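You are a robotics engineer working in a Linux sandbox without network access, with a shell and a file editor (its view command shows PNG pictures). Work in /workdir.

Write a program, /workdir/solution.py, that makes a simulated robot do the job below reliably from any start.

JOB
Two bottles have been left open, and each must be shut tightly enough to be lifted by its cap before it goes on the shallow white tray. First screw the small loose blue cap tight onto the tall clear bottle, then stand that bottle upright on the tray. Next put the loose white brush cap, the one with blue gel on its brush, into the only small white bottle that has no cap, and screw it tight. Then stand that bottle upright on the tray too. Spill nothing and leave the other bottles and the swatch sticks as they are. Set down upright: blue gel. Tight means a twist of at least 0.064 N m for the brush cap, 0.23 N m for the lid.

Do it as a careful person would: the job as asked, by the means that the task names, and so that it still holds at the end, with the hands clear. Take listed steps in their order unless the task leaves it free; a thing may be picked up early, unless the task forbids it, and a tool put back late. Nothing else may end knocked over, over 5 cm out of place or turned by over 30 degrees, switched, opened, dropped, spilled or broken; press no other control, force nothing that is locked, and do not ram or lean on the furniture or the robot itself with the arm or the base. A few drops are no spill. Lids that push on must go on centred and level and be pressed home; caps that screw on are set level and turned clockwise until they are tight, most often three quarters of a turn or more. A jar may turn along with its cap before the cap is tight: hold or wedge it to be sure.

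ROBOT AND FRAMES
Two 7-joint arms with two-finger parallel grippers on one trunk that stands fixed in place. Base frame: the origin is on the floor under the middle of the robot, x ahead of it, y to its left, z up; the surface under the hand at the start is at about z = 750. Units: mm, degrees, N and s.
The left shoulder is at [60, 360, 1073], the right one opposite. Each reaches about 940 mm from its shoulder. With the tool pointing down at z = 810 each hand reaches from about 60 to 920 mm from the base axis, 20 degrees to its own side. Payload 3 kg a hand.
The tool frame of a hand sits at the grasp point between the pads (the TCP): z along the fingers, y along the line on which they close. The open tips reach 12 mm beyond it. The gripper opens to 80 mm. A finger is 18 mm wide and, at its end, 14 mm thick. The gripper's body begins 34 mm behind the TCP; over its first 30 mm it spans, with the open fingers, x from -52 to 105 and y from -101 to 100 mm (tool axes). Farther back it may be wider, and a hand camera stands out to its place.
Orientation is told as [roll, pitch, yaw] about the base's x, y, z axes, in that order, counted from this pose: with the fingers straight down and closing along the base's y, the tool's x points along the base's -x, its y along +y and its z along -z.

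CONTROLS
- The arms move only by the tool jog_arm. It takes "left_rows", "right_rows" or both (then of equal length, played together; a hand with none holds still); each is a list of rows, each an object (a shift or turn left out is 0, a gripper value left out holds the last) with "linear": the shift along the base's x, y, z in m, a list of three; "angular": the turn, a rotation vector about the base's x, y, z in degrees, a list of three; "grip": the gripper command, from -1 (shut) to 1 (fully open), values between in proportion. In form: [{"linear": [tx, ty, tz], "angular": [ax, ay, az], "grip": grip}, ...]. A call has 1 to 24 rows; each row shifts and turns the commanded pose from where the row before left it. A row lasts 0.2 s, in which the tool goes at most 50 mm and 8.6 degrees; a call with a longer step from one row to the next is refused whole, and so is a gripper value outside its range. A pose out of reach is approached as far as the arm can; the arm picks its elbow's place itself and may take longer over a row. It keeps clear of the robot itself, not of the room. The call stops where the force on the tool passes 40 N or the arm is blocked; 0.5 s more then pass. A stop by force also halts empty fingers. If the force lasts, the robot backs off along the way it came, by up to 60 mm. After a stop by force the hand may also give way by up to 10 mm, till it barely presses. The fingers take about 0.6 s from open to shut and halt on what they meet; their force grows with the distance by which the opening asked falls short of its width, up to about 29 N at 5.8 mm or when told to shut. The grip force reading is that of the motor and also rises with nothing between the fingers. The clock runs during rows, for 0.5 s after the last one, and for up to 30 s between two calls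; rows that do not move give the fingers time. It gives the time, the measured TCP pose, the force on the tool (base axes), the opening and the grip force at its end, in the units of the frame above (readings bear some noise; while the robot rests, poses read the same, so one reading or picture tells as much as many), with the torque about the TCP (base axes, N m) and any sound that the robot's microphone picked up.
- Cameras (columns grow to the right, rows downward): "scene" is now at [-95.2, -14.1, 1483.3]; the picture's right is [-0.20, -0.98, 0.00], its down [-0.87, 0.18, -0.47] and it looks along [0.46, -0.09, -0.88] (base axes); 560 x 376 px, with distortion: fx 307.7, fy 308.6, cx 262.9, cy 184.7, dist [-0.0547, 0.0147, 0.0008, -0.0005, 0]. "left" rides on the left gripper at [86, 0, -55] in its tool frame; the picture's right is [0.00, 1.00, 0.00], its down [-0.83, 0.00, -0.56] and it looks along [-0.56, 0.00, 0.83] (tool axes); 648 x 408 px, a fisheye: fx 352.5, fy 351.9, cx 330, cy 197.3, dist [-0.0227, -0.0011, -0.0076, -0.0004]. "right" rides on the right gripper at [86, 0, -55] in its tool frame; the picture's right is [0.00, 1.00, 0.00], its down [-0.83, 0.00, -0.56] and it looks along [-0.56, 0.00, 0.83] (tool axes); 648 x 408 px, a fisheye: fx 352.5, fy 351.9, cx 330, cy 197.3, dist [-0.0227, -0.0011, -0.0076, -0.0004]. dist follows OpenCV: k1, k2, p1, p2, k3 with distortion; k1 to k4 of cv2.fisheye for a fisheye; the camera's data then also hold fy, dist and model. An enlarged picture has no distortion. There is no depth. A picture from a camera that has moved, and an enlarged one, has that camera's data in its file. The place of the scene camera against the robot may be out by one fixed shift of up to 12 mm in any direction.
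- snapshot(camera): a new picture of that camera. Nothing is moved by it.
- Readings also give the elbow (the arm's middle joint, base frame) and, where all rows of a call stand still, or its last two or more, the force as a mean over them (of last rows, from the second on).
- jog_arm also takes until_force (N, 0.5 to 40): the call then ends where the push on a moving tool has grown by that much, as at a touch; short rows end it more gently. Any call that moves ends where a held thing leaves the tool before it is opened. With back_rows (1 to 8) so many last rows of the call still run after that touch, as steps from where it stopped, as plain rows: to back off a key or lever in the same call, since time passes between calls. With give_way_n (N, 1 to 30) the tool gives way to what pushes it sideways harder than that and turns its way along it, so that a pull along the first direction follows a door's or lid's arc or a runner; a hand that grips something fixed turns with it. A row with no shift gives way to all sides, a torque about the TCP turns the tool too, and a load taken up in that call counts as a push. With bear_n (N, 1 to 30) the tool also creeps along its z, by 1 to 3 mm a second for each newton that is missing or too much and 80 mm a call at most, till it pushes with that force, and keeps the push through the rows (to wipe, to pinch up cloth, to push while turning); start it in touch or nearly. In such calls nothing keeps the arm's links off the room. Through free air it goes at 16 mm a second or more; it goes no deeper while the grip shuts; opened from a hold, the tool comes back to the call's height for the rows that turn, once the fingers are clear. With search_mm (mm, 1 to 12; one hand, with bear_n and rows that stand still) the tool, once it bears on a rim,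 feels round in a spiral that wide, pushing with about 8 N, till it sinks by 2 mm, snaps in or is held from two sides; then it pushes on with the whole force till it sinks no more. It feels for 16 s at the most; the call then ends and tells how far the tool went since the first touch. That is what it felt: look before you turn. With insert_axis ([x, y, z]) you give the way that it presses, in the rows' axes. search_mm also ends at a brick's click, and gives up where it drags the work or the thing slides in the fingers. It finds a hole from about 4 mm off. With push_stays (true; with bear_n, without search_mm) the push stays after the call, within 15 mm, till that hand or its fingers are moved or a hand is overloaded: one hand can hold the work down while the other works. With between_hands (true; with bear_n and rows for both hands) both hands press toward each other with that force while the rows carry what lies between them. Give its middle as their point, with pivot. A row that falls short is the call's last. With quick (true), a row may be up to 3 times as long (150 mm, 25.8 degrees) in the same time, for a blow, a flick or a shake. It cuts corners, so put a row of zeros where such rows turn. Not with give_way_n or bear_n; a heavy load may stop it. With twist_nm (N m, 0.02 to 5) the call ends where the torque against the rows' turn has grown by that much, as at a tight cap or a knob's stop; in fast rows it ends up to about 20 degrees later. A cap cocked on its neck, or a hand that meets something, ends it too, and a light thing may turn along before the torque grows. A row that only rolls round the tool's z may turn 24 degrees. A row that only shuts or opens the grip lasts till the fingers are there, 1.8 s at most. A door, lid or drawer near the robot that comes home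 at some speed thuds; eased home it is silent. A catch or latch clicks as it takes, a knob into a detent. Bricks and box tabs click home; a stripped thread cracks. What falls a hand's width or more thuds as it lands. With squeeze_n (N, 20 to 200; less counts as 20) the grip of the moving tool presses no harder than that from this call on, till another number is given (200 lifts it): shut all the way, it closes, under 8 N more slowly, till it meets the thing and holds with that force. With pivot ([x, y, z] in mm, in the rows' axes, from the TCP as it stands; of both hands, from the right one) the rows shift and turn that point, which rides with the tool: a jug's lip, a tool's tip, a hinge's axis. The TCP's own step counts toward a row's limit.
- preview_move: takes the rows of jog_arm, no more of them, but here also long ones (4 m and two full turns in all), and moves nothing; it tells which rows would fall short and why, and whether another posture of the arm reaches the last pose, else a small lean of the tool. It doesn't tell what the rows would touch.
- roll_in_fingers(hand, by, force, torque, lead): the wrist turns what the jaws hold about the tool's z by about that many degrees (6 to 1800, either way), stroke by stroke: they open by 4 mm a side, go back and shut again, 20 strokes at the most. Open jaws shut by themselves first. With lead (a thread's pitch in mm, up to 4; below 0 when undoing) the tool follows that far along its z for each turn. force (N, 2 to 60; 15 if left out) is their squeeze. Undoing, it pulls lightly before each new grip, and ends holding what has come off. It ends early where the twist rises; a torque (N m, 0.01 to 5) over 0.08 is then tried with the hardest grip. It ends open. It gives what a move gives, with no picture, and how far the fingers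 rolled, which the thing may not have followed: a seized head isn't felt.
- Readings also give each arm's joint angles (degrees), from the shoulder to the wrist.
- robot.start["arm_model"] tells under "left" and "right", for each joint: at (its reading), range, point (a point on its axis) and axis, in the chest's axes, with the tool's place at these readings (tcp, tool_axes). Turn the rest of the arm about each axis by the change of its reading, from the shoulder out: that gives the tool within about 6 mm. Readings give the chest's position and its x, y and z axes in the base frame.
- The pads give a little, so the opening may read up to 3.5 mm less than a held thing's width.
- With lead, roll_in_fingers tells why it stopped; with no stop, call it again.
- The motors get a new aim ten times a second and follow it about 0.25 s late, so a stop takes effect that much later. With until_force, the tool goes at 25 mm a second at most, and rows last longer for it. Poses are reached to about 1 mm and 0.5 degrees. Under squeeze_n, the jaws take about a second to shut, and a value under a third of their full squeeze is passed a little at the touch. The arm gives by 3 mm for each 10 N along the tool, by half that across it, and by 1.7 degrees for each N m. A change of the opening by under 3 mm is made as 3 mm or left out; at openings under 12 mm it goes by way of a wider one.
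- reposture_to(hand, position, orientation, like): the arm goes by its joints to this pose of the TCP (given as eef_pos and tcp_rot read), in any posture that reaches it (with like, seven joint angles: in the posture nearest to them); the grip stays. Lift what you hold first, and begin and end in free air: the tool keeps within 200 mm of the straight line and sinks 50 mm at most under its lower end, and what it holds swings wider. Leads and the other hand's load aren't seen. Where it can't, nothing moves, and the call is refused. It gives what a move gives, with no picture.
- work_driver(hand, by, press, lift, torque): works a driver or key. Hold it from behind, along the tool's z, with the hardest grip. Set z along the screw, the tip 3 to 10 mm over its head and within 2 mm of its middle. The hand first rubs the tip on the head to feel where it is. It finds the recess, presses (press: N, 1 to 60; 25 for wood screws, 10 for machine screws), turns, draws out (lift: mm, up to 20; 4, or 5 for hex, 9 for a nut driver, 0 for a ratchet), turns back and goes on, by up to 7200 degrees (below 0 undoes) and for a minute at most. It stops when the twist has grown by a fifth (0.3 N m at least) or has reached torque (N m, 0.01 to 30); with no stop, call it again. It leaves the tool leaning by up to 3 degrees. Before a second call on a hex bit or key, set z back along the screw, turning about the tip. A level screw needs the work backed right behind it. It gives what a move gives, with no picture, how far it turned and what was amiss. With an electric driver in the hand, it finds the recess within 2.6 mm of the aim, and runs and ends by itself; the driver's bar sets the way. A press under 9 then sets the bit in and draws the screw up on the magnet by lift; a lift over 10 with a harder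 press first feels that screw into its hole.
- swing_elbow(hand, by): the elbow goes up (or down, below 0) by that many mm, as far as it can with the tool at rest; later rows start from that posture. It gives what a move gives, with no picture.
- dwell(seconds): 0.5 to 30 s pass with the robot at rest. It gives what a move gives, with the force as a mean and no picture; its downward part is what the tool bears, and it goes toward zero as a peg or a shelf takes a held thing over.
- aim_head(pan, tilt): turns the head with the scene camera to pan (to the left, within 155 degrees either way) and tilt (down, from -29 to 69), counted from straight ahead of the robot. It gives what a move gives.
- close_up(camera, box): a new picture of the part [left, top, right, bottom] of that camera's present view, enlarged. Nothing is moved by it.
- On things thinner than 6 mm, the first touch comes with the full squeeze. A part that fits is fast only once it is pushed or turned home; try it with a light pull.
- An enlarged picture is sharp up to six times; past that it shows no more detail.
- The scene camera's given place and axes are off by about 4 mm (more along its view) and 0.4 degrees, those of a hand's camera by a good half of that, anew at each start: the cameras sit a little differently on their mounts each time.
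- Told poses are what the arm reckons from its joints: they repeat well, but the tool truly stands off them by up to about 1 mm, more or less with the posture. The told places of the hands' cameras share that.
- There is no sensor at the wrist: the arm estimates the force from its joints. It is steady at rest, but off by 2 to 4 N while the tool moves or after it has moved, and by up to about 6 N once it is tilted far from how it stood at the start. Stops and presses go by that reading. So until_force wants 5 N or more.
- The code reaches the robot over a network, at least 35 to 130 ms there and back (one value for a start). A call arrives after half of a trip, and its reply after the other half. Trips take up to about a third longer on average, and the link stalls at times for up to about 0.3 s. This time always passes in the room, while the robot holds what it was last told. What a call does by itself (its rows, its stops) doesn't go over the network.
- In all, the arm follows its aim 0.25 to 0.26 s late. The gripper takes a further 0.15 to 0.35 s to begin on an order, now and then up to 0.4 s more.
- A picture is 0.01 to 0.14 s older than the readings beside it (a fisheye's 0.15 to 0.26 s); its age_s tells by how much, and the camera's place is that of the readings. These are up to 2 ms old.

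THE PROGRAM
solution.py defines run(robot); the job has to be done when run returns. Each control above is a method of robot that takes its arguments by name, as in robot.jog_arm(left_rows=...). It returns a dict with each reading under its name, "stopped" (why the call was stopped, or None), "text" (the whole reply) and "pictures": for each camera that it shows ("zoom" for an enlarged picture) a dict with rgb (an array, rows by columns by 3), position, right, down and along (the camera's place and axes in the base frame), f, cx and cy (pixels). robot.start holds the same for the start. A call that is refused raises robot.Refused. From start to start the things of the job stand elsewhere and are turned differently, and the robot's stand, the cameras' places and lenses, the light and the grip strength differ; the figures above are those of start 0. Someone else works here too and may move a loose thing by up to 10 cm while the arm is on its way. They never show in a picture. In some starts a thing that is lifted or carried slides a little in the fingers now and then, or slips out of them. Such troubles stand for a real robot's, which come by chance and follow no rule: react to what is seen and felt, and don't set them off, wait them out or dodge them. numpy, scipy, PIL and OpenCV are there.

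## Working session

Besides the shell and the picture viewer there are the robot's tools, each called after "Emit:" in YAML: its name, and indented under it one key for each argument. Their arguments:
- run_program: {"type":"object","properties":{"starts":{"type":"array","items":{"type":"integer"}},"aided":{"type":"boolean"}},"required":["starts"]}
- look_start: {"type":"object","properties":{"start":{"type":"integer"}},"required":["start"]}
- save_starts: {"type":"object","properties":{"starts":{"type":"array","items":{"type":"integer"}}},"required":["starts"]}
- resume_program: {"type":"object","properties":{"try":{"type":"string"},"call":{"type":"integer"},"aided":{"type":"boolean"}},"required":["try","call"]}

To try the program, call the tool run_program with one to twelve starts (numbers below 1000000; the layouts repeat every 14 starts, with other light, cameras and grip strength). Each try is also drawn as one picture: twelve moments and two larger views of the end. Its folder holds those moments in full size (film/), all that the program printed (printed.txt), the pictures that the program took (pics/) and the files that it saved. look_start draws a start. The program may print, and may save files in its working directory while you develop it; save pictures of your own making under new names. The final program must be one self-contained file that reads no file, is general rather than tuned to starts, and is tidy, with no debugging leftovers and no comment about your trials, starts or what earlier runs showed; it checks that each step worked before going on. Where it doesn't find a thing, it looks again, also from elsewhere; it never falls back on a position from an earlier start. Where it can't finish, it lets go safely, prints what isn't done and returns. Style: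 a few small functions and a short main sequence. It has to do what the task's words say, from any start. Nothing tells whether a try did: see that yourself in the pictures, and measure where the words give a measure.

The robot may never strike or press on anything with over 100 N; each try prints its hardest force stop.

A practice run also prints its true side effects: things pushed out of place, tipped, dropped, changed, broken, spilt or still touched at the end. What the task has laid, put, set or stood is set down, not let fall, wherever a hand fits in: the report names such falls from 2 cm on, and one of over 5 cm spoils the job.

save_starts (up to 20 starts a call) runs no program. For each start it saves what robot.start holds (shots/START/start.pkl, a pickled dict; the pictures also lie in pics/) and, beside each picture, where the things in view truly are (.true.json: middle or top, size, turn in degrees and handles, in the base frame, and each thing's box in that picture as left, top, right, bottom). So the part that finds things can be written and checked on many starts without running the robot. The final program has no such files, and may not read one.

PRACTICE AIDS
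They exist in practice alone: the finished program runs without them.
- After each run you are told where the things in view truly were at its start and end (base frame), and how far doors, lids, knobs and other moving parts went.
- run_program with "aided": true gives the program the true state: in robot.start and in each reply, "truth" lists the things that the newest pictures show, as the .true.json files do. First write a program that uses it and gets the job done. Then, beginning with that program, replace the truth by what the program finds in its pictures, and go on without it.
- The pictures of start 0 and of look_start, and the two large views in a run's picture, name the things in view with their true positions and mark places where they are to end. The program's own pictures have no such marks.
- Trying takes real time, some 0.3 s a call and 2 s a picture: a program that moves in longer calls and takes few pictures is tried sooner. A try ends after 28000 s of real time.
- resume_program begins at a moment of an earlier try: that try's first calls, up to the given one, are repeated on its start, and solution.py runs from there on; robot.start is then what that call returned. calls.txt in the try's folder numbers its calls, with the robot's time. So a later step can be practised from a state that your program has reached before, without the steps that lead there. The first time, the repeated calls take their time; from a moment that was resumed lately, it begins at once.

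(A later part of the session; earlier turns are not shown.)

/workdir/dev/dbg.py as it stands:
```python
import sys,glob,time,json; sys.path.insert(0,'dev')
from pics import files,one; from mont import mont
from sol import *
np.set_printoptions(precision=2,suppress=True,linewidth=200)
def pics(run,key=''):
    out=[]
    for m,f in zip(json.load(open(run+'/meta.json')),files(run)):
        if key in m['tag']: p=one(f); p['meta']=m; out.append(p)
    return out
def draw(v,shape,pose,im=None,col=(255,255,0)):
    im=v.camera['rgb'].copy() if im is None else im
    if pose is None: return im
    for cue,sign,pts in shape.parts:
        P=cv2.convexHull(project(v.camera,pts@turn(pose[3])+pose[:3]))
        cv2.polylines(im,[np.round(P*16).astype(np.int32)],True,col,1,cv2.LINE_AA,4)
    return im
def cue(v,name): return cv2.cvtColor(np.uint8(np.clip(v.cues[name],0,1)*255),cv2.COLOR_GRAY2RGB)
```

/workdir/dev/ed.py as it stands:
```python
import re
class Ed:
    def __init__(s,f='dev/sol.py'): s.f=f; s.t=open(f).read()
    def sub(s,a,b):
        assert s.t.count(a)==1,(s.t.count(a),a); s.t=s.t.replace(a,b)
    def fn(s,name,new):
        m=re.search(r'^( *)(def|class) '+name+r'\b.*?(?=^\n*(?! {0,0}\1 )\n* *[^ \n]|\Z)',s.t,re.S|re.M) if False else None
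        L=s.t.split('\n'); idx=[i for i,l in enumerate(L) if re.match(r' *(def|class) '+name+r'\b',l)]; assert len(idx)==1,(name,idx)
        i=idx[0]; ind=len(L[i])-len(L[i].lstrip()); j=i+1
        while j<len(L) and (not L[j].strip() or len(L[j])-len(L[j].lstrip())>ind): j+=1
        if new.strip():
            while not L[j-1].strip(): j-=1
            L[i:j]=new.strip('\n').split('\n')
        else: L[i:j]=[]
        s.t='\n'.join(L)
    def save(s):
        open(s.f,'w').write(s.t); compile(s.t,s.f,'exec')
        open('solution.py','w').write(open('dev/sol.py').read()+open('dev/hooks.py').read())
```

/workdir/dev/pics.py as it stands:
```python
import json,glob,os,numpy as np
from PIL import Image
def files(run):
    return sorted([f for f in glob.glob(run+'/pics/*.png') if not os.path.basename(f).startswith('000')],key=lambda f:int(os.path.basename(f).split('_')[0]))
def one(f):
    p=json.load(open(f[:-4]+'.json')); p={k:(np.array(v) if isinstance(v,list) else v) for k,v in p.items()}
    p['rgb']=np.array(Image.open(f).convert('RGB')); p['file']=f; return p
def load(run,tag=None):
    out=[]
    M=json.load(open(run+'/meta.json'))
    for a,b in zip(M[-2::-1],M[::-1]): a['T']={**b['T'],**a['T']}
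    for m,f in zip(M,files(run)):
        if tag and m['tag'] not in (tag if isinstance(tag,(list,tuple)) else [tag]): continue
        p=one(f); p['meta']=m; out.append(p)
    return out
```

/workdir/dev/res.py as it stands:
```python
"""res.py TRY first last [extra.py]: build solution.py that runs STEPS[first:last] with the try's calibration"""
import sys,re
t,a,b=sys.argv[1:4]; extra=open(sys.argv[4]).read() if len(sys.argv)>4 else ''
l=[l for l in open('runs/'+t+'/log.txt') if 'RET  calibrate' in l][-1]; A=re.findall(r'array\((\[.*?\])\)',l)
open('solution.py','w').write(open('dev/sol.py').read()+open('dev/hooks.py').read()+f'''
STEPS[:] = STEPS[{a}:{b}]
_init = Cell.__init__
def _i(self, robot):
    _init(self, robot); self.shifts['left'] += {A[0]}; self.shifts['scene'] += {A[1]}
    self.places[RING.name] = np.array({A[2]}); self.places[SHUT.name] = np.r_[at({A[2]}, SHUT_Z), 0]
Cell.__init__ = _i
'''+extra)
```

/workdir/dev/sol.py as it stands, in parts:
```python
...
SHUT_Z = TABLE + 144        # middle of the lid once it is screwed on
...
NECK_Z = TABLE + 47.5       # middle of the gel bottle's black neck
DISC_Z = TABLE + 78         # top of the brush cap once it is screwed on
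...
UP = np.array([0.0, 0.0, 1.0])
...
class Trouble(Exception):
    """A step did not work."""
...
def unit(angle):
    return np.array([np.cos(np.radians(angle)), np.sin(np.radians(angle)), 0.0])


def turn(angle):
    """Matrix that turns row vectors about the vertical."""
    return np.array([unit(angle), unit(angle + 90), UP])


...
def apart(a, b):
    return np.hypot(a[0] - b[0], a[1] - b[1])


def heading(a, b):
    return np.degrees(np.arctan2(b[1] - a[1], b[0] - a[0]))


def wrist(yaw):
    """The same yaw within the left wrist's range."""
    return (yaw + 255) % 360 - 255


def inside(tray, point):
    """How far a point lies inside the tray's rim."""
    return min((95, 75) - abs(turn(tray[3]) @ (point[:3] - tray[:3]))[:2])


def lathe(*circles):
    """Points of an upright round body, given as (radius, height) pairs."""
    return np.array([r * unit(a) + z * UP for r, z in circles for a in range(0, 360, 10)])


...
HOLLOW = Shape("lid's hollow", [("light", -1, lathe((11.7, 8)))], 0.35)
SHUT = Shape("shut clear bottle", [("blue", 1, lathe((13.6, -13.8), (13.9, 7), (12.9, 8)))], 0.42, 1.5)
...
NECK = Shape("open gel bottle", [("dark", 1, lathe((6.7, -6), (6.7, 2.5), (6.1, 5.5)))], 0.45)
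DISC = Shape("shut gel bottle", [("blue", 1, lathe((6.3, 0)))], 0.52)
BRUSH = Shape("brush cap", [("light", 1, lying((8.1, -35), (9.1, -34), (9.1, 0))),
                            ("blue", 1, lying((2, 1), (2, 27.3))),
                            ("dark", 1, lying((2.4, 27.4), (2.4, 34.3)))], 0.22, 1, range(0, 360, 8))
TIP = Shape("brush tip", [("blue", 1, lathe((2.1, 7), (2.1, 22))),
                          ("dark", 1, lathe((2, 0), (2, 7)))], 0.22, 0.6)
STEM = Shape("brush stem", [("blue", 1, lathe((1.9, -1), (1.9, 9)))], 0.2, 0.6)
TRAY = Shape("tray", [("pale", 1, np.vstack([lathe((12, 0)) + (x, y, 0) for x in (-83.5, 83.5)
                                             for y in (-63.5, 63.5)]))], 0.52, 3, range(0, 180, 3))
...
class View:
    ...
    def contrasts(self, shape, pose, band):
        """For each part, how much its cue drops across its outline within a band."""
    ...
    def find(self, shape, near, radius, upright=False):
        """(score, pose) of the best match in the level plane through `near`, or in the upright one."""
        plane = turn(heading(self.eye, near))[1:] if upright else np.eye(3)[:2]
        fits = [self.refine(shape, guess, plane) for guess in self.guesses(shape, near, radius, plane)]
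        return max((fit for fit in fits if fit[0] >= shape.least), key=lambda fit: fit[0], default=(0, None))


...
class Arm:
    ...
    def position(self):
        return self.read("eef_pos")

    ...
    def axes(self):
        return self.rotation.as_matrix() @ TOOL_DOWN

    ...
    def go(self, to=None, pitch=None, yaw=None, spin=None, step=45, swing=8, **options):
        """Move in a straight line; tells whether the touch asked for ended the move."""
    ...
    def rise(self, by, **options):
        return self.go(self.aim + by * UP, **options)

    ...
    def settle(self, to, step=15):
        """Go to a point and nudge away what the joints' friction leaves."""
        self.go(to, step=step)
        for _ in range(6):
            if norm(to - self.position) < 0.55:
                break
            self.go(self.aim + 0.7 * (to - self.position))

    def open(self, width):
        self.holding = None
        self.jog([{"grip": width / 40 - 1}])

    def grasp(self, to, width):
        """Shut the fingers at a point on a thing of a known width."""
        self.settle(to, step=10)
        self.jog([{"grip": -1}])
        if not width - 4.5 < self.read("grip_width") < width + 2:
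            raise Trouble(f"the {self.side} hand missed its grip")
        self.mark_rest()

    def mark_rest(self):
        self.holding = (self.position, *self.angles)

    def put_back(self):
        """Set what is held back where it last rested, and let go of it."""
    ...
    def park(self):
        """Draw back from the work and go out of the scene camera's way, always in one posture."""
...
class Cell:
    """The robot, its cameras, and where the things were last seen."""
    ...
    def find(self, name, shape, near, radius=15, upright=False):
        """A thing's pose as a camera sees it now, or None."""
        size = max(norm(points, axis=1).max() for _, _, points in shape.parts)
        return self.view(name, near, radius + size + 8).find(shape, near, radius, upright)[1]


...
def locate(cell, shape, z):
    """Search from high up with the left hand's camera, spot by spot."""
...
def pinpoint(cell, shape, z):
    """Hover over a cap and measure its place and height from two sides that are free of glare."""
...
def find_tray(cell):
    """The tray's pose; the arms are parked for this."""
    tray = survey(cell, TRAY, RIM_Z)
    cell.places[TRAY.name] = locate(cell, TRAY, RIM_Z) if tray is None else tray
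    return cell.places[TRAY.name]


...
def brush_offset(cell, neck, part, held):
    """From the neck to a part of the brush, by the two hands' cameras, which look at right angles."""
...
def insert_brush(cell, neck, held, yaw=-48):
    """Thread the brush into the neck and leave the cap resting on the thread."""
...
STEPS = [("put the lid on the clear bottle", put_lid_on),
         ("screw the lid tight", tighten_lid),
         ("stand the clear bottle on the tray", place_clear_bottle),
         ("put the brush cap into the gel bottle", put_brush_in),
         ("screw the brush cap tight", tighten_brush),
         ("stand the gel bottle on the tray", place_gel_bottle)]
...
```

Emit:
resume_program:
  try: "035_start132"
  call: 213
  aided: true

```text
start 132: the program ran to its end; ended at 249 s after 18 calls; force stops 0; side effects: cleanser bottle tipped; cleanser bottle was dropped, not set down; picture: runs/038_start132/film.png
truly, at the start (base frame, mm): cleanser refill bottle middle [283.0, 75.0, 824.0], turned -85.0 degrees; white swatch tray middle [317.0, -119.0, 756.0], turned -19.0 degrees; blue gel bottle middle [604.0, 261.0, 777.0], turned -4.0 degrees; cleanser dispenser lid middle [632.0, -25.0, 850.0], turned to 0.0 degrees (shut 0.0, open 125.0); remover dispenser lid middle [642.0, -125.0, 850.0], turned to 0.0 degrees (shut 0.0, open 125.0); brush cap middle [528.0, 276.0, 760.0], turned -47.0 degrees; lint-free wipe middle [489.0, -91.0, 750.0], its own corners [[461.0, -56.0, 750.0], [455.0, -118.0, 751.0], [517.0, -126.0, 750.0], [523.0, -64.0, 751.0]], 100% lying open; lint-free wipe middle [506.0, -16.0, 750.0], its own corners [[472.0, 13.0, 750.0], [478.0, -48.0, 750.0], [540.0, -45.0, 750.0], [534.0, 17.0, 750.0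]], 100% lying open; brush cap middle [675.0, 326.0, 793.0], turned -102.0 degrees; brush cap middle [631.0, 204.0, 793.0], turned -117.0 degrees; purple swatch stick middle [526.0, 65.0, 753.0], turned -178.0 degrees; blue swatch stick middle [586.0, 342.0, 753.0], turned -119.0 degrees; green swatch stick middle [531.0, 237.0, 753.0], turned -177.0 degrees; drill switch middle [485.0, -209.0, 773.0], slid to 0.0 (shut 0.0, open 7.0); cleanser dispenser middle [636.0, -25.0, 800.0], turned -90.0 degrees; orange swatch stick middle [532.0, 97.0, 753.0], turned 178.0 degrees
truly, at the end (base frame, mm): cleanser refill bottle middle [325.0, 188.0, 778.0], turned -4.0 degrees; white swatch tray middle [317.0, -119.0, 756.0], turned -19.0 degrees; blue gel bottle middle [604.0, 261.0, 777.0], turned -4.0 degrees; lid middle [330.0, 257.0, 778.0], turned -3.0 degrees; pink swatch stick middle [528.0, 128.0, 753.0], turned -179.0 degrees; purple swatch stick middle [526.0, 65.0, 753.0], turned -178.0 degrees; orange swatch stick middle [532.0, 97.0, 753.0], turned 178.0 degrees; lint-free wipe middle [506.0, -16.0, 750.0], its own corners [[472.0, 13.0, 750.0], [478.0, -48.0, 750.0], [540.0, -45.0, 750.0], [534.0, 17.0, 750.0]], 100% lying open; dusting brush middle [530.0, -400.0, 787.0], turned -90.0 degrees; brush cap middle [528.0, 276.0, 760.0], turned -47.0 degrees; green swatch stick middle [531.0, 237.0, 753.0], turned -177.0 degrees; lint-free wipe middle [489.0, -91.0, 750.0], its own corners [[461.0, -56.0, 750.0], [455.0, -118.0, 751.0], [517.0, -126.0, 750.0], [523.0, -64.0, 751.0]], 100% lying open; emery board middle [465.0, -405.0, 752.0], turned -89.0 degrees; cleanser dispenser lid middle [632.0, -25.0, 850.0], turned to 0.0 degrees (shut 0.0, open 125.0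); brush cap middle [631.0, 204.0, 793.0], turned -117.0 degrees; brush pot middle [615.0, -375.0, 793.0], turned -90.0 degrees
truly, parts that move: cleanser dispenser lid turns from 0 (shut) to 125 (open) degrees: 0 at the start, 0 to 0 on the way, 0 at the end; remover dispenser lid turns from 0 (shut) to 125 (open) degrees: 0 at the start, 0 to 0 on the way, 0 at the end; drill switch slides from 0 (shut) to 7 (open) mm: 0 at the start, 0 to 0 on the way, 0 at the end; ninety-nine second button slides from 0 (shut) to 2 (open) mm: -0 at the start, -0 to -0 on the way, -0 at the end; sixty second button slides from 0 (shut) to 2 (open) mm: -0 at the start, -0 to -0 on the way, -0 at the end; thirty second button slides from 0 (shut) to 2 (open) mm: -0 at the start, -0 to -0 on the way, -0 at the end; drill bit turns from 0 (shut) to 360 (open) degrees: -0 at the start, -0 to -0 on the way, -0 at the end
cleanser refill bottle [0, 90]
```

```bash
cd /workdir; cp dev/sol.py dev/sol_035.py; python3 - <<'E'
import sys;sys.path.insert(0,'dev')
from ed import Ed
e=Ed()
# lean-aware matching
e.sub('''def at(point, z):''','''def turned(points, plane, angle):
    return Rotation.from_rotvec(np.cross(*plane) * angle, degrees=True).apply(points)


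def at(point, z):''')
e.sub('''TOOL_DOWN = np.diag''','''LEVEL = np.eye(3)[:2]
TOOL_DOWN = np.diag''')
e.sub('"name parts least grain yaws"','"name parts least grain angles"')
e.t=e.t.replace('shape.yaws','shape.angles')
e.sub('''("dark", 1, lathe((2, 0), (2, 7)))], 0.22, 0.6)''','''("dark", 1, lathe((2, 0), (2, 7)))], 0.22, 0.6, range(-18, 19, 6))''')
e.sub('def contrasts(self, shape, pose, band):','def contrasts(self, shape, pose, plane, band):')
e.sub('points @ turn(pose[3]) + pose[:3]','turned(points, plane, pose[3]) + pose[:3]')
e.sub('''for i, yaw in enumerate(shape.angles):
                corners = cv2.convexHull(np.int32(np.round(points @ turn(yaw) @ flat + size)))''','''for i, angle in enumerate(shape.angles):
                corners = cv2.convexHull(np.int32(np.round(turned(points, plane, angle) @ flat + size)))''')
e.sub('self.contrasts(outer, pose + q @ free, band)','self.contrasts(outer, pose + q @ free, plane, band)')
e.sub('min(self.contrasts(shape, pose, 4) + self.contrasts(shape, pose, 1.3)) / 2','min(self.contrasts(shape, pose, plane, 4) + self.contrasts(shape, pose, plane, 1.3)) / 2')
e.sub('if upright else np.eye(3)[:2]','if upright else LEVEL')
e.sub('contrasts(HOLLOW, lid, 1.3)','contrasts(HOLLOW, lid, LEVEL, 1.3)')
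e.sub('''view.find(part, cell.left.position + cell.left.axes @ held, 14, upright=True)[1]
        if seen is None or brush is None:
            raise Trouble(f"the {part.name} is not over the gel bottle's neck")
''','''view.find(part, cell.left.position + cell.left.axes @ held, 16, upright=True)[1]
        if seen is None or brush is None or abs(brush[3]) > 9:
            raise Trouble(f"the {part.name} is not upright over the gel bottle's neck")
''')
e.fn('lower_brush','''
def lower_brush(cell, neck, part, held, by, aside=0):
    """Centre a part of the brush over the neck and go down till it touches; gives how far it went."""
    left = cell.left
    for _ in range(4):
        over = left.position + aside - at(brush_offset(cell, neck, part, held), 0)
        if apart(over, left.position) < 0.55:
            break
        left.settle(over)
    left.rise(-by, step=3, until_force=6)
    return over[2] - left.position[2]
''')
e.sub('''at(neck, NECK_Z + 20) - left.axes @ held''','''at(neck, NECK_Z + 26) - left.axes @ held''')
e.sub('''    left.rise(15 - brush_offset(cell, neck, TIP, held)[2])
    lower_brush(cell, neck, TIP, held, by=31, least=27)
    lower_brush(cell, neck, STEM, held + 21.5 * UP @ left.axes, by=26, least=14.5)
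''','''    for aside in (0, unit(0), unit(120), unit(240)):
        tip = brush_offset(cell, neck, TIP, held)
        held = left.axes.T @ (neck[:3] + tip - left.position)
        left.rise(15 - tip[2])
        if lower_brush(cell, neck, TIP, held, 31, aside) > 27:
            break
        left.go(at(left.aim, over[2]), step=10)
    else:
        raise Trouble("the brush does not go into the neck")
    lower_brush(cell, neck, STEM, held + 21.5 * UP @ left.axes, 26)
''')
e.fn('stand_on_tray','''
def carry(cell, shape, z, route):
    """Carry a bottle just high enough for the tray's rim, making up for any slide in the fingers."""
    left = cell.left
    left.rise(21, step=8)
    for point in route:
        for leg in np.linspace(left.aim, point, int(apart(left.aim, point) / 70) + 2)[1:]:
            cap = cell.find("left", shape._replace(least=0.25), at(left.position, z + 14), upright=True)
            if cap is not None and cap[2] < z + 18:
                left.rise(z + 21 - cap[2], step=8)
            left.go(at(leg, left.aim[2]), step=12)


def stand_on_tray(cell, shape, z, grip, width, along, radius):
    """Carry a shut bottle by its cap to its end of the tray, and see that it stands there."""
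    left = cell.left
    left.park()
    tray = find_tray(cell)
    far_end = (-0.5, -1, 0) if shape is SHUT else (see_clear_bottle(cell) - tray)[:3]
    way = unit(tray[3]) * np.sign(unit(tray[3]) @ far_end)
    spot = tray[:3] + along * way
    left.open(width + 20)
    cap = pinpoint(cell, shape, z)
    left.go(yaw=wrist(heading((0, 0), way)) if shape is DISC else -60, swing=20)
    left.grasp(cap[:3] + grip * UP, width)
    route = [spot]
    if shape is DISC and inside(tray, cap) < -100:
        front = cap[:3] - (100, 0, 0)       # out from among the other bottles, then round the clear one
        lead = 150 * unit(heading(spot, front))
        route = [front, spot + lead - way * max(lead @ way + 10, 0), spot]
    carry(cell, shape, z, route)
    if not left.rise(-28, step=3, until_force=6):
        raise Trouble(f"the {shape.name} did not come along with its cap")
    left.open(width + 24)
    cell.places[shape.name] = np.r_[at(spot, z + 4), 0]
    cap = pinpoint(cell, shape, z + 4)
    left.park()
    if abs(cap[2] - z - 3.5) > 3 or inside(find_tray(cell), cap) < radius:
        raise Trouble(f"the {shape.name} does not stand on the tray")


def see_clear_bottle(cell):
    """Where the clear bottle stands on the tray."""
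    lid = cell.find("scene", SHUT, cell.places[SHUT.name], 100)
    if lid is None:
        lid = locate(cell, SHUT, SHUT_Z + 4)
    if inside(cell.places[TRAY.name], lid) < 28:
        raise Trouble("the clear bottle is no longer on the tray")
    return lid
''')
e.sub('''    for arm in (cell.left, cell.right):
        arm.put_back()''','''    for arm in sorted((cell.left, cell.right), key=lambda arm: bool(arm.holding)):
        arm.put_back()''')
e.sub('''place_gel_bottle)]''','''place_gel_bottle),
         ("see that the clear bottle still stands", see_clear_bottle)]''')
e.save()
E
grep -n "GRIP pick_brush\|RET  pinpoint\|place_clear_bottle/find_tray" runs/035_start140/log.txt | cut -c1-100; grep -n "RET  pinpoint\|place_gel_bottle/find_tray" runs/035_start131/log.txt | cut -c1-100; cat dev/ins2.py | head -30
```

```text
110:200 199.7 SEE  place_clear_bottle/find_tray/survey tray 0.81 [386.1 -41.9 762.    2.9] | tray [3
111:202 199.7 SEE  place_clear_bottle/find_tray/survey tray 0.82 [386.2 -41.9 762.    2.9] | tray [3
114:214 216.5 RET  pinpoint [385.   67.4 893.4   0. ] 
119:230 236.6 RET  pinpoint [340.3 -45.4 897.4   0. ] 
120:235 242.8 SEE  place_clear_bottle/find_tray/survey tray 0.85 [386.  -41.9 762.    2.9] | tray [3
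121:237 242.8 SEE  place_clear_bottle/find_tray/survey tray 0.85 [386.2 -41.8 762.    2.9] | tray [3
122:238 242.8 SEE  place_clear_bottle/find_tray/survey tray 0.54 [387.7 -41.8 762.    3. ] | tray [3
130:265 285.6 GRIP pick_brush [615.8 262.9 768.3] 17.4 22.1
110:209 232.3 RET  pinpoint [419.5  34.9 893.5   0. ] 
115:225 256.0 RET  pinpoint [ 348.7 -158.3  897.6    0. ] 
228:377 432.1 RET  pinpoint [651.7 263.5 832.    0. ] 
234:391 457.7 RET  pinpoint [651.5 264.6 830.    0. ] 
240:405 483.1 RET  pinpoint [653.2 265.2 827.9   0. ] 
245:421 507.5 RET  pinpoint [651.3 264.1 828.    0. ] 
250:439 531.3 RET  pinpoint [652.2 263.6 827.8   0. ] 
255:452 551.4 RET  pinpoint [655.4 264.1 828.1   0. ] 
256:460 558.9 SEE  place_gel_bottle/find_tray/survey tray 0.88 [ 393.6 -168.   762.   169.4] | tray 
257:461 558.9 SEE  place_gel_bottle/find_tray/survey tray 0.55 [ 394.6 -168.3  762.   169.2] | tray 
260:472 578.1 RET  pinpoint [655.3 264.3 828.2   0. ] 
265:491 607.7 RET  pinpoint [ 448.2 -177.3  827.2    0. ] 
267:510 628.6 SEE  place_gel_bottle/find_tray/survey tray 0.81 [ 351.5 -218.   762.   141.2] | tray 
270:522 647.8 RET  pinpoint [ 448.  -177.3  827.     0. ] 
276:539 671.1 RET  pinpoint [ 310.  -184.1  831.1    0. ] 
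277:547 680.4 SEE  place_gel_bottle/find_tray/survey tray 0.84 [ 322.1 -213.6  762.   135.5] | tray 
import sys; sys.path.insert(0,'dev')
from dbg import *
import re
from pics import files
R=[]
for r in sorted(sum([glob.glob('runs/'+a+'_*') for a in sys.argv[1:]],[])):
    M=json.load(open(r+'/meta.json')); F=files(r); L=open(r+'/log.txt').read().split('\n')
    tc=[]
    for m,f in zip(M,F):
        if 'tip_offset' in m['tag'] and m['cam']=='left': tc.append(np.array(json.load(open(f[:-4]+'.json'))['position'])); g=np.array(m['T']['gel']['centre'])
    num=lambda l,i=1:np.array([float(x) for x in re.split('[ ,]+',l.split('[')[i].split(']')[0].strip())])
    off=[num(l) for l in L if 'RET  tip_off' in l]; T=[l for l in L if 'TOUCH insert' in l]
    held=[num(l) for l in L if 'RET  pick_brush' in l][-1]; neck=[num(l) for l in L if 'SEE' in l and 'hover open gel' in l][-1]
    ax=Rotation.from_euler('yz',[-50,-48],degrees=True).as_matrix()@TOOL_DOWN
    over=tc[-1]-ax@(86,0,-55)-off[-1]*(1,1,0); plumb=neck[:3]-ax@held; fin=num(T[-1]); e=num(T[-1],3)-g
    R.append(np.r_[(fin-over)[:2],(fin-plumb)[:2],e]); print(r[5:],R[-1].round(1))
R=np.array(R); A=np.vstack([np.c_[R[:,0],R[:,2],np.ones(len(R)),np.zeros(len(R))],np.c_[R[:,1],R[:,3],np.zeros(len(R)),np.ones(len(R))]]); b=np.r_[R[:,4],R[:,5]]
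x=np.linalg.lstsq(A,b,rcond=None)[0]; print(x,(A@x-b).std())
```

```bash
cd /workdir; python3 - <<'E'
import sys;sys.path.insert(0,'dev')
from ed import Ed
e=Ed()
e.sub("if not left.rise(-28, step=3, until_force=6):","if not left.go(at(spot, z + grip - 7), step=3, until_force=6):")
e.save()
E
grep "hover open gel" runs/035_start140/log.txt | tail -1
cat > dev/x_ins.py <<'E'
_pbi = put_brush_in
def _first(cell, done=[]):
    if done: return _pbi(cell)
    done.append(1)
    cell.left.holding = (np.array([615.8, 262.9, 768.3]), 40, -137.4, 0)
    cell.places[NECK.name] = neck = np.array([705.0, 260.8, NECK_Z, 0]); cell.places[BRUSH.name] = np.array([629.3, 274.8, 760.5, 42.6])
    cell.places[SHUT.name] = np.array([340.3, -45.4, 897.4, 0])
    insert_brush(cell, neck, np.array([35.1, 0, 39.5]))
STEPS[0] = (STEPS[0][0], _first)
_ch = clear_hands
def clear_hands(cell, done=[]):
    if done: _ch(cell)
    done.append(1)
E
python3 dev/res.py 035_start140 3 7 dev/x_ins.py
```

```text
251 261.2 SEE  hover open gel bottle 0.73 [705.5 260.6 797.5   0. ] | gel [704.0, 261.0, 777.0] y-4 t0
```

Emit:
resume_program:
  try: "035_start140"
  call: 267
  aided: true

```text
start 140: the program ran to its end; ended at 553 s after 208 calls; force stops 0; side effects: none; picture: runs/039_start140/film.png
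truly, at the start (base frame, mm): cleanser refill bottle middle [369.0, 104.0, 824.0], turned 104.0 degrees; white swatch tray middle [385.0, -39.0, 756.0], turned 3.0 degrees; blue gel bottle middle [704.0, 261.0, 777.0], turned -4.0 degrees; lint-free wipe middle [589.0, -91.0, 750.0], its own corners [[561.0, -56.0, 750.0], [555.0, -118.0, 751.0], [617.0, -126.0, 750.0], [623.0, -64.0, 751.0]], 100% lying open; drill switch middle [585.0, -209.0, 773.0], slid to 0.0 (shut 0.0, open 7.0); lint-free wipe middle [606.0, -16.0, 750.0], its own corners [[572.0, 13.0, 750.0], [578.0, -49.0, 750.0], [640.0, -45.0, 750.0], [634.0, 17.0, 750.0]], 100% lying open; nail drill middle [585.0, -220.0, 760.0], turned -90.0 degrees; lid middle [400.0, 180.0, 758.0], turned -90.0 degrees; cleanser dispenser lid middle [732.0, -25.0, 850.0], turned to 0.0 degrees (shut 0.0, open 125.0); purple swatch stick middle [626.0, 65.0, 753.0], turned -178.0 degrees; brush cap middle [628.0, 276.0, 760.0], turned -47.0 degrees; glass brush dish middle [655.0, -165.0, 768.0], turned -90.0 degrees; remover dispenser lid middle [742.0, -125.0, 850.0], turned to 0.0 degrees (shut 0.0, open 125.0); orange swatch stick middle [632.0, 97.0, 753.0], turned 178.0 degrees; green swatch stick middle [631.0, 237.0, 753.0], turned -177.0 degrees; pink swatch stick middle [628.0, 128.0, 753.0], turned -179.0 degrees
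truly, at the end (base frame, mm): cleanser refill bottle middle [339.0, -45.0, 828.0], turned 110.0 degrees; white swatch tray middle [385.0, -39.0, 756.0], turned 3.0 degrees; blue gel bottle middle [440.0, -39.0, 780.0], turned 68.0 degrees; dusting brush middle [630.0, -400.0, 787.0], turned -90.0 degrees; emery board middle [565.0, -405.0, 752.0], turned -89.0 degrees; yellow swatch stick middle [645.0, 476.0, 753.0], turned 179.0 degrees; drill bit middle [585.0, -305.0, 760.0], turned to -0.0 degrees (shut 0.0, open 360.0); brush pot middle [715.0, -375.0, 793.0], turned -90.0 degrees; blue swatch stick middle [686.0, 342.0, 753.0], turned -119.0 degrees
truly, parts that move: drill switch slides from 0 (shut) to 7 (open) mm: 0 at the start, 0 to 0 on the way, 0 at the end; cleanser dispenser lid turns from 0 (shut) to 125 (open) degrees: 0 at the start, 0 to 0 on the way, 0 at the end; remover dispenser lid turns from 0 (shut) to 125 (open) degrees: 0 at the start, 0 to 0 on the way, 0 at the end; ninety-nine second button slides from 0 (shut) to 2 (open) mm: -0 at the start, -0 to -0 on the way, -0 at the end; sixty second button slides from 0 (shut) to 2 (open) mm: -0 at the start, -0 to -0 on the way, -0 at the end; thirty second button slides from 0 (shut) to 2 (open) mm: -0 at the start, -0 to -0 on the way, -0 at the end; drill bit turns from 0 (shut) to 360 (open) degrees: -0 at the start, -0 to -0 on the way, -0 at the end
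Both bottles are shut and on the tray.
```

```bash
cd /workdir; grep -v "open gel bottle\|sights\|survey\|BEAR" runs/039_start140/log.txt | sed 's/insert_brush\///; s/place_gel_bottle/pg/' | cut -c1-150 | grep -v "GRIP tighten" | head -50
```

```text
11 303.9 SEE  brush_offset brush tip 0.41 [705.8 259.2 827.8   6.9] | brush [708.0, 257.0, 857.0] y28 t8
12 303.9 SEE  brush_offset brush tip 0.55 [704.6 261.4 822.4  -0.7] | brush [708.0, 257.0, 857.0] y28 t8
12 303.9 RET  brush_offset [ 1.6 -1.6 25.1] 
14 306.2 SEE  lower_brush/brush_offset brush tip 0.34 [706.6 259.6 816.8   6.3] | brush [708.0, 257.0, 846.0] y28 t8
15 306.2 SEE  lower_brush/brush_offset brush tip 0.55 [706.8 259.5 811.9  -0.2] | brush [708.0, 257.0, 846.0] y28 t8
15 306.2 RET  brush_offset [ 2.  -1.6 14.7] 
18 309.1 SEE  lower_brush/brush_offset brush tip 0.33 [704.4 261.6 817.    6.7] | brush [706.0, 259.0, 846.0] y28 t8
19 309.1 SEE  lower_brush/brush_offset brush tip 0.55 [704.5 261.2 812.   -1. ] | brush [706.0, 259.0, 846.0] y28 t8
19 309.1 RET  brush_offset [-0.3  0.4 14.7] 
20 313.3 TOUCH lower_brush False [697.6, 268.6, 834.4] [-1.8, 0.5, 3.2] | brush [707.0, 259.0, 816.0] y28 t8
21 313.3 SEE  lower_brush/brush_offset brush stem 0.35 [706.1 259.8 800.9   0. ] | brush [707.0, 259.0, 815.0] y28 t8
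22 313.3 SEE  lower_brush/brush_offset brush stem 0.65 [705.  261.2 805.8   0. ] | brush [707.0, 259.0, 815.0] y28 t8
22 313.3 RET  brush_offset [ 1.3 -1.4  8.5] 
29 319.0 SEE  lower_brush/brush_offset brush stem 0.43 [704.3 261.  800.8   0. ] | brush [705.0, 260.0, 816.0] y28 t8
30 319.0 SEE  lower_brush/brush_offset brush stem 0.65 [703.2 262.6 806.1   0. ] | brush [705.0, 260.0, 816.0] y28 t8
30 319.0 RET  brush_offset [-0.1 -0.5  8.9] 
31 322.0 TOUCH lower_brush True [696.5, 269.9, 822.5] [-2.2, 1.3, 2.9] | brush [705.0, 260.0, 804.0] y28 t8
47 342.6 RET  pinpoint [715.  254.7 836.    0. ] 
59 357.7 RET  pinpoint [706.1 260.  832.2   0. ] 
78 385.4 RET  pinpoint [708.6 258.6 829.8   0. ] 
92 409.7 RET  pinpoint [706.6 257.1 827.9   0. ] 
106 429.9 RET  pinpoint [709.4 257.2 828.    0. ] 
121 449.9 RET  pinpoint [710.7 256.8 827.9   0. ] 
139 472.8 RET  pinpoint [713.2 257.2 827.8   0. ] 
148 480.1 SEE  pg/see_clear_bottle shut clear bottle 0.68 [340.9 -47.9 897.4   0. ] 
159 498.7 RET  pinpoint [713.  257.2 827.7   0. ] 
164 505.6 GRIP pg [712.6 257.1 819.8] 17.7 21.8
166 506.7 SEE  pg/carry shut gel bottle 0.76 [712.7 256.5 848.7   0. ] | brush [712.0, 258.0, 815.0] y-76 t0
168 508.8 SEE  pg/carry shut gel bottle 0.76 [663.2 256.6 849.    0. ] | brush [662.0, 258.0, 815.0] y-76 t0
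170 510.9 SEE  pg/carry shut gel bottle 0.76 [614.  256.8 848.6   0. ] | brush [613.0, 258.0, 814.0] y-76 t0
172 513.2 SEE  pg/carry shut gel bottle 0.76 [581.3 200.4 849.2   0. ] | brush [580.0, 201.0, 815.0] y-76 t0
174 515.5 SEE  pg/carry shut gel bottle 0.76 [548.6 145.4 848.7   0. ] | brush [548.0, 146.0, 815.0] y-76 t0
176 517.8 SEE  pg/carry shut gel bottle 0.76 [516.4  89.3 848.9   0. ] | brush [515.0, 90.0, 815.0] y-76 t0
178 519.9 SEE  pg/carry shut gel bottle 0.76 [491.3  45.9 848.5   0. ] | brush [490.0, 47.0, 814.0] y-76 t0
180 522.0 SEE  pg/carry shut gel bottle 0.76 [466.5   3.1 849.3   0. ] | brush [465.0, 4.0, 815.0] y-76 t0
182 526.4 TOUCH pg True [441.1, -39.2, 822.4] [-0.5, 0.5, 2.2] | brush [440.0, -39.0, 796.0] y-76 t0
190 533.2 RET  pinpoint [441.1 -39.7 830.9   0. ] 
200 541.4 SEE  see_clear_bottle shut clear bottle 0.67 [341.  -47.8 897.4   0. ] | lid [339.0, -45.0, 897.0] y157 t0
```

```bash
cd /workdir; python3 dev/res.py 035_start140 3 4 dev/x_ins.py; sed -i 's/abs(brush\[3\]) > 9/abs(brush[3]) > 5/' solution.py; grep -c "abs(brush\[3\]) > 5" solution.py; sed -n 477,484p runs/035_start131/calls.txt
```

```text
1
477 585.3 s jog_arm
478 586.6 s jog_arm
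479 587.8 s jog_arm
480 589.9 s jog_arm
481 594.7 s jog_arm
482 598.5 s jog_arm
483 600.0 s jog_arm
484 601.2 s jog_arm
```

Emit:
resume_program:
  try: "035_start140"
  call: 267
  aided: true

```text
start 140: the program ran to its end; ended at 411 s after 83 calls; force stops 0; side effects: none; picture: runs/040_start140/film.png
truly, at the start (base frame, mm): cleanser refill bottle middle [369.0, 104.0, 824.0], turned 104.0 degrees; white swatch tray middle [385.0, -39.0, 756.0], turned 3.0 degrees; blue gel bottle middle [704.0, 261.0, 777.0], turned -4.0 degrees; lint-free wipe middle [589.0, -91.0, 750.0], its own corners [[561.0, -56.0, 750.0], [555.0, -118.0, 751.0], [617.0, -126.0, 750.0], [623.0, -64.0, 751.0]], 100% lying open; drill switch middle [585.0, -209.0, 773.0], slid to 0.0 (shut 0.0, open 7.0); lint-free wipe middle [606.0, -16.0, 750.0], its own corners [[572.0, 13.0, 750.0], [578.0, -49.0, 750.0], [640.0, -45.0, 750.0], [634.0, 17.0, 750.0]], 100% lying open; nail drill middle [585.0, -220.0, 760.0], turned -90.0 degrees; lid middle [400.0, 180.0, 758.0], turned -90.0 degrees; cleanser dispenser lid middle [732.0, -25.0, 850.0], turned to 0.0 degrees (shut 0.0, open 125.0); purple swatch stick middle [626.0, 65.0, 753.0], turned -178.0 degrees; brush cap middle [628.0, 276.0, 760.0], turned -47.0 degrees; glass brush dish middle [655.0, -165.0, 768.0], turned -90.0 degrees; remover dispenser lid middle [742.0, -125.0, 850.0], turned to 0.0 degrees (shut 0.0, open 125.0); orange swatch stick middle [632.0, 97.0, 753.0], turned 178.0 degrees; green swatch stick middle [631.0, 237.0, 753.0], turned -177.0 degrees; pink swatch stick middle [628.0, 128.0, 753.0], turned -179.0 degrees
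truly, at the end (base frame, mm): cleanser refill bottle middle [339.0, -45.0, 828.0], turned 110.0 degrees; white swatch tray middle [385.0, -39.0, 756.0], turned 3.0 degrees; blue gel bottle middle [702.0, 262.0, 777.0], turned -4.0 degrees; dusting brush middle [630.0, -400.0, 787.0], turned -90.0 degrees; emery board middle [565.0, -405.0, 752.0], turned -89.0 degrees; yellow swatch stick middle [645.0, 476.0, 753.0], turned 179.0 degrees; ninety-nine second button middle [725.0, 609.0, 843.0], slid to -0.0 (shut 0.0, open 2.0); sixty second button middle [725.0, 645.0, 843.0], slid to -0.0 (shut 0.0, open 2.0); thirty second button middle [725.0, 681.0, 843.0], slid to -0.0 (shut 0.0, open 2.0); drill bit middle [585.0, -305.0, 760.0], turned to -0.0 degrees (shut 0.0, open 360.0); brush pot middle [715.0, -375.0, 793.0], turned -90.0 degrees; blue swatch stick middle [686.0, 342.0, 753.0], turned -119.0 degrees; brush cap middle [702.0, 262.0, 797.0], turned 27.0 degrees
truly, parts that move: drill switch slides from 0 (shut) to 7 (open) mm: 0 at the start, 0 to 0 on the way, 0 at the end; cleanser dispenser lid turns from 0 (shut) to 125 (open) degrees: 0 at the start, 0 to 0 on the way, 0 at the end; remover dispenser lid turns from 0 (shut) to 125 (open) degrees: 0 at the start, 0 to 0 on the way, 0 at the end; drill bit turns from 0 (shut) to 360 (open) degrees: -0 at the start, -0 to -0 on the way, -0 at the end; ninety-nine second button slides from 0 (shut) to 2 (open) mm: -0 at the start, -0 to -0 on the way, -0 at the end; sixty second button slides from 0 (shut) to 2 (open) mm: -0 at the start, -0 to -0 on the way, -0 at the end; thirty second button slides from 0 (shut) to 2 (open) mm: -0 at the start, -0 to -0 on the way, -0 at the end
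Could not put the brush cap into the gel bottle: the brush tip is not upright over the gel bottle's neck.
Both bottles are shut and on the tray.
```

```bash
cd /workdir; grep "TOUCH\|hover brush\|GRIP" runs/040_start140/log.txt | cut -c1-160; cat > dev/x_carry.py <<'E'
def run(robot):
    cell = Cell(robot); left = cell.left; left.angles[1] = wrist(left.angles[1]); left.mark_rest()
    rise = left.rise; first = []
    left.rise = lambda by, **k: rise(by, **k) if first else first.append(1)
    spot = np.array([446.8, -177.8, 762]); way = unit(169.4); lead = 150 * unit(heading(spot, left.aim))
    carry(cell, DISC, DISC_Z, [spot + lead - way * max(lead @ way + 10, 0), spot])
    print(left.go(at(spot, DISC_Z - 8 - 7), step=3, until_force=6))
    left.open(42); left.rise(60); clear_hands(cell)
E
python3 dev/res.py 035_start131 5 7 dev/x_carry.py
```

```text
19 319.2 TOUCH clear_hands/clear_hands/put_back True [614.8, 262.5, 776.2] [-1.6, -0.6, 4.1] | brush [631.0, 277.0, 761.0] y-47 t91
38 353.7 SEE  pick_brush/hover brush cap 0.70 [632.  276.4 760.5  43.2] | brush [631.0, 277.0, 760.0] y-46 t91
42 358.5 GRIP pick_brush [618.6 264.  768.9] 17.7 21.6
56 381.9 TOUCH insert_brush/lower_brush False [700.2, 265.8, 835.8] [-2.1, 1.5, 4.9] | brush [706.0, 260.0, 816.0] y27 t4
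68 391.8 TOUCH insert_brush/lower_brush True [698.9, 266.6, 818.3] [-2.1, 1.1, 4.4] | brush [704.0, 260.0, 798.0] y27 t4
```

Emit:
resume_program:
  try: "035_start131"
  call: 480
  aided: true

```text
start 131: the program ran to its end; ended at 631 s after 33 calls; force stops 0; side effects: none; picture: runs/041_start131/film.png
truly, at the start (base frame, mm): cleanser refill bottle middle [422.0, 34.0, 824.0], turned -53.0 degrees; white swatch tray middle [394.0, -168.0, 756.0], turned -11.0 degrees; blue gel bottle middle [654.0, 261.0, 777.0], turned -4.0 degrees; brush cap middle [725.0, 326.0, 793.0], turned -102.0 degrees; yellow swatch stick middle [595.0, 476.0, 753.0], turned 179.0 degrees; blue swatch stick middle [636.0, 342.0, 753.0], turned -119.0 degrees; brush cap middle [578.0, 276.0, 760.0], turned -47.0 degrees; ninety-nine second button middle [675.0, 609.0, 843.0], slid to -0.0 (shut 0.0, open 2.0); brush cap middle [765.0, 455.0, 793.0], turned -102.0 degrees; brush cap middle [778.0, 390.0, 793.0], turned -100.0 degrees; brush cap middle [681.0, 204.0, 793.0], turned -117.0 degrees; pink gel bottle middle [725.0, 326.0, 777.0], turned -102.0 degrees; green swatch stick middle [581.0, 237.0, 753.0], turned -177.0 degrees; flowered work mat middle [658.0, 270.0, 751.0], turned -90.0 degrees; light bar middle [915.0, 391.0, 1077.0], turned to 0.0 degrees (shut 0.0, open 40.0); lint-free wipe middle [539.0, -91.0, 750.0], its own corners [[511.0, -56.0, 750.0], [505.0, -118.0, 751.0], [567.0, -126.0, 750.0], [573.0, -64.0, 751.0]], 100% lying open
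truly, at the end (base frame, mm): cleanser refill bottle middle [350.0, -159.0, 828.0], turned -56.0 degrees; white swatch tray middle [394.0, -168.0, 756.0], turned -11.0 degrees; blue gel bottle middle [448.0, -179.0, 780.0], turned 63.0 degrees; dusting brush middle [580.0, -400.0, 787.0], turned -90.0 degrees; yellow swatch stick middle [595.0, 476.0, 753.0], turned 179.0 degrees; emery board middle [515.0, -405.0, 752.0], turned -89.0 degrees; brush pot middle [665.0, -375.0, 793.0], turned -90.0 degrees; drill bit middle [535.0, -305.0, 760.0], turned to -0.0 degrees (shut 0.0, open 360.0); blue swatch stick middle [636.0, 342.0, 753.0], turned -119.0 degrees; brush cap middle [765.0, 455.0, 793.0], turned -102.0 degrees; brush cap middle [725.0, 326.0, 793.0], turned -102.0 degrees; gel curing lamp middle [730.0, 645.0, 796.0], turned -90.0 degrees; green swatch stick middle [581.0, 237.0, 753.0], turned -177.0 degrees; curing lamp tray middle [707.0, 645.0, 762.0], slid to 0.0 (shut 0.0, open 125.0)
truly, parts that move: ninety-nine second button slides from 0 (shut) to 2 (open) mm: -0 at the start, -0 to -0 on the way, -0 at the end; light bar turns from 0 (shut) to 40 (open) degrees: 0 at the start, 0 to 0 on the way, 0 at the end; cleanser dispenser lid turns from 0 (shut) to 125 (open) degrees: 0 at the start, 0 to 0 on the way, 0 at the end; drill switch slides from 0 (shut) to 7 (open) mm: 0 at the start, 0 to 0 on the way, 0 at the end; sixty second button slides from 0 (shut) to 2 (open) mm: -0 at the start, -0 to -0 on the way, -0 at the end; remover dispenser lid turns from 0 (shut) to 125 (open) degrees: 0 at the start, 0 to 0 on the way, 0 at the end; thirty second button slides from 0 (shut) to 2 (open) mm: -0 at the start, -0 to -0 on the way, -0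 at the end; drill bit turns from 0 (shut) to 360 (open) degrees: -0 at the start, -0 to -0 on the way, -0 at the end
True
```

```bash
cd /workdir; cut -c1-140 runs/041_start131/log.txt
```

```text
5 591.0 SEE  carry shut gel bottle 0.76 [555.  265.4 830.7   0. ] | brush [725.0, 326.0, 793.0] y-102 t0
8 595.3 SEE  carry shut gel bottle 0.76 [540.7 206.1 848.8   0. ] | brush [725.0, 326.0, 793.0] y-102 t0
10 597.8 SEE  carry shut gel bottle 0.76 [527.6 147.2 849.2   0. ] | brush [694.0, 151.0, 793.0] y-50 t0
12 600.2 SEE  carry shut gel bottle 0.76 [513.6  87.6 849.4   0. ] | brush [681.0, 204.0, 793.0] y-117 t0
14 602.8 SEE  carry shut gel bottle 0.76 [499.9  27.7 849.4   0. ] | brush [694.0, 151.0, 793.0] y-50 t0
16 605.3 SEE  carry shut gel bottle 0.76 [485.5 -31.2 849.    0. ] | brush [488.0, -33.0, 816.0] y-86 t1
18 607.6 SEE  carry shut gel bottle 0.76 [473.9 -79.9 849.1   0. ] | brush [476.0, -82.0, 816.0] y-86 t1
20 610.0 SEE  carry shut gel bottle 0.76 [ 461.5 -128.4  849.3    0. ] | brush [464.0, -130.0, 816.0] y-86 t1
22 614.9 TOUCH  True [446.4, -177.7, 840.5] [0.4, 1.6, -0.9] | brush [449.0, -179.0, 797.0] y-86 t1
```

```bash
cd /workdir; python3 -c "import sys;sys.path.insert(0,'dev');from ed import Ed;Ed().save()"
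```

```text
(no output)
```

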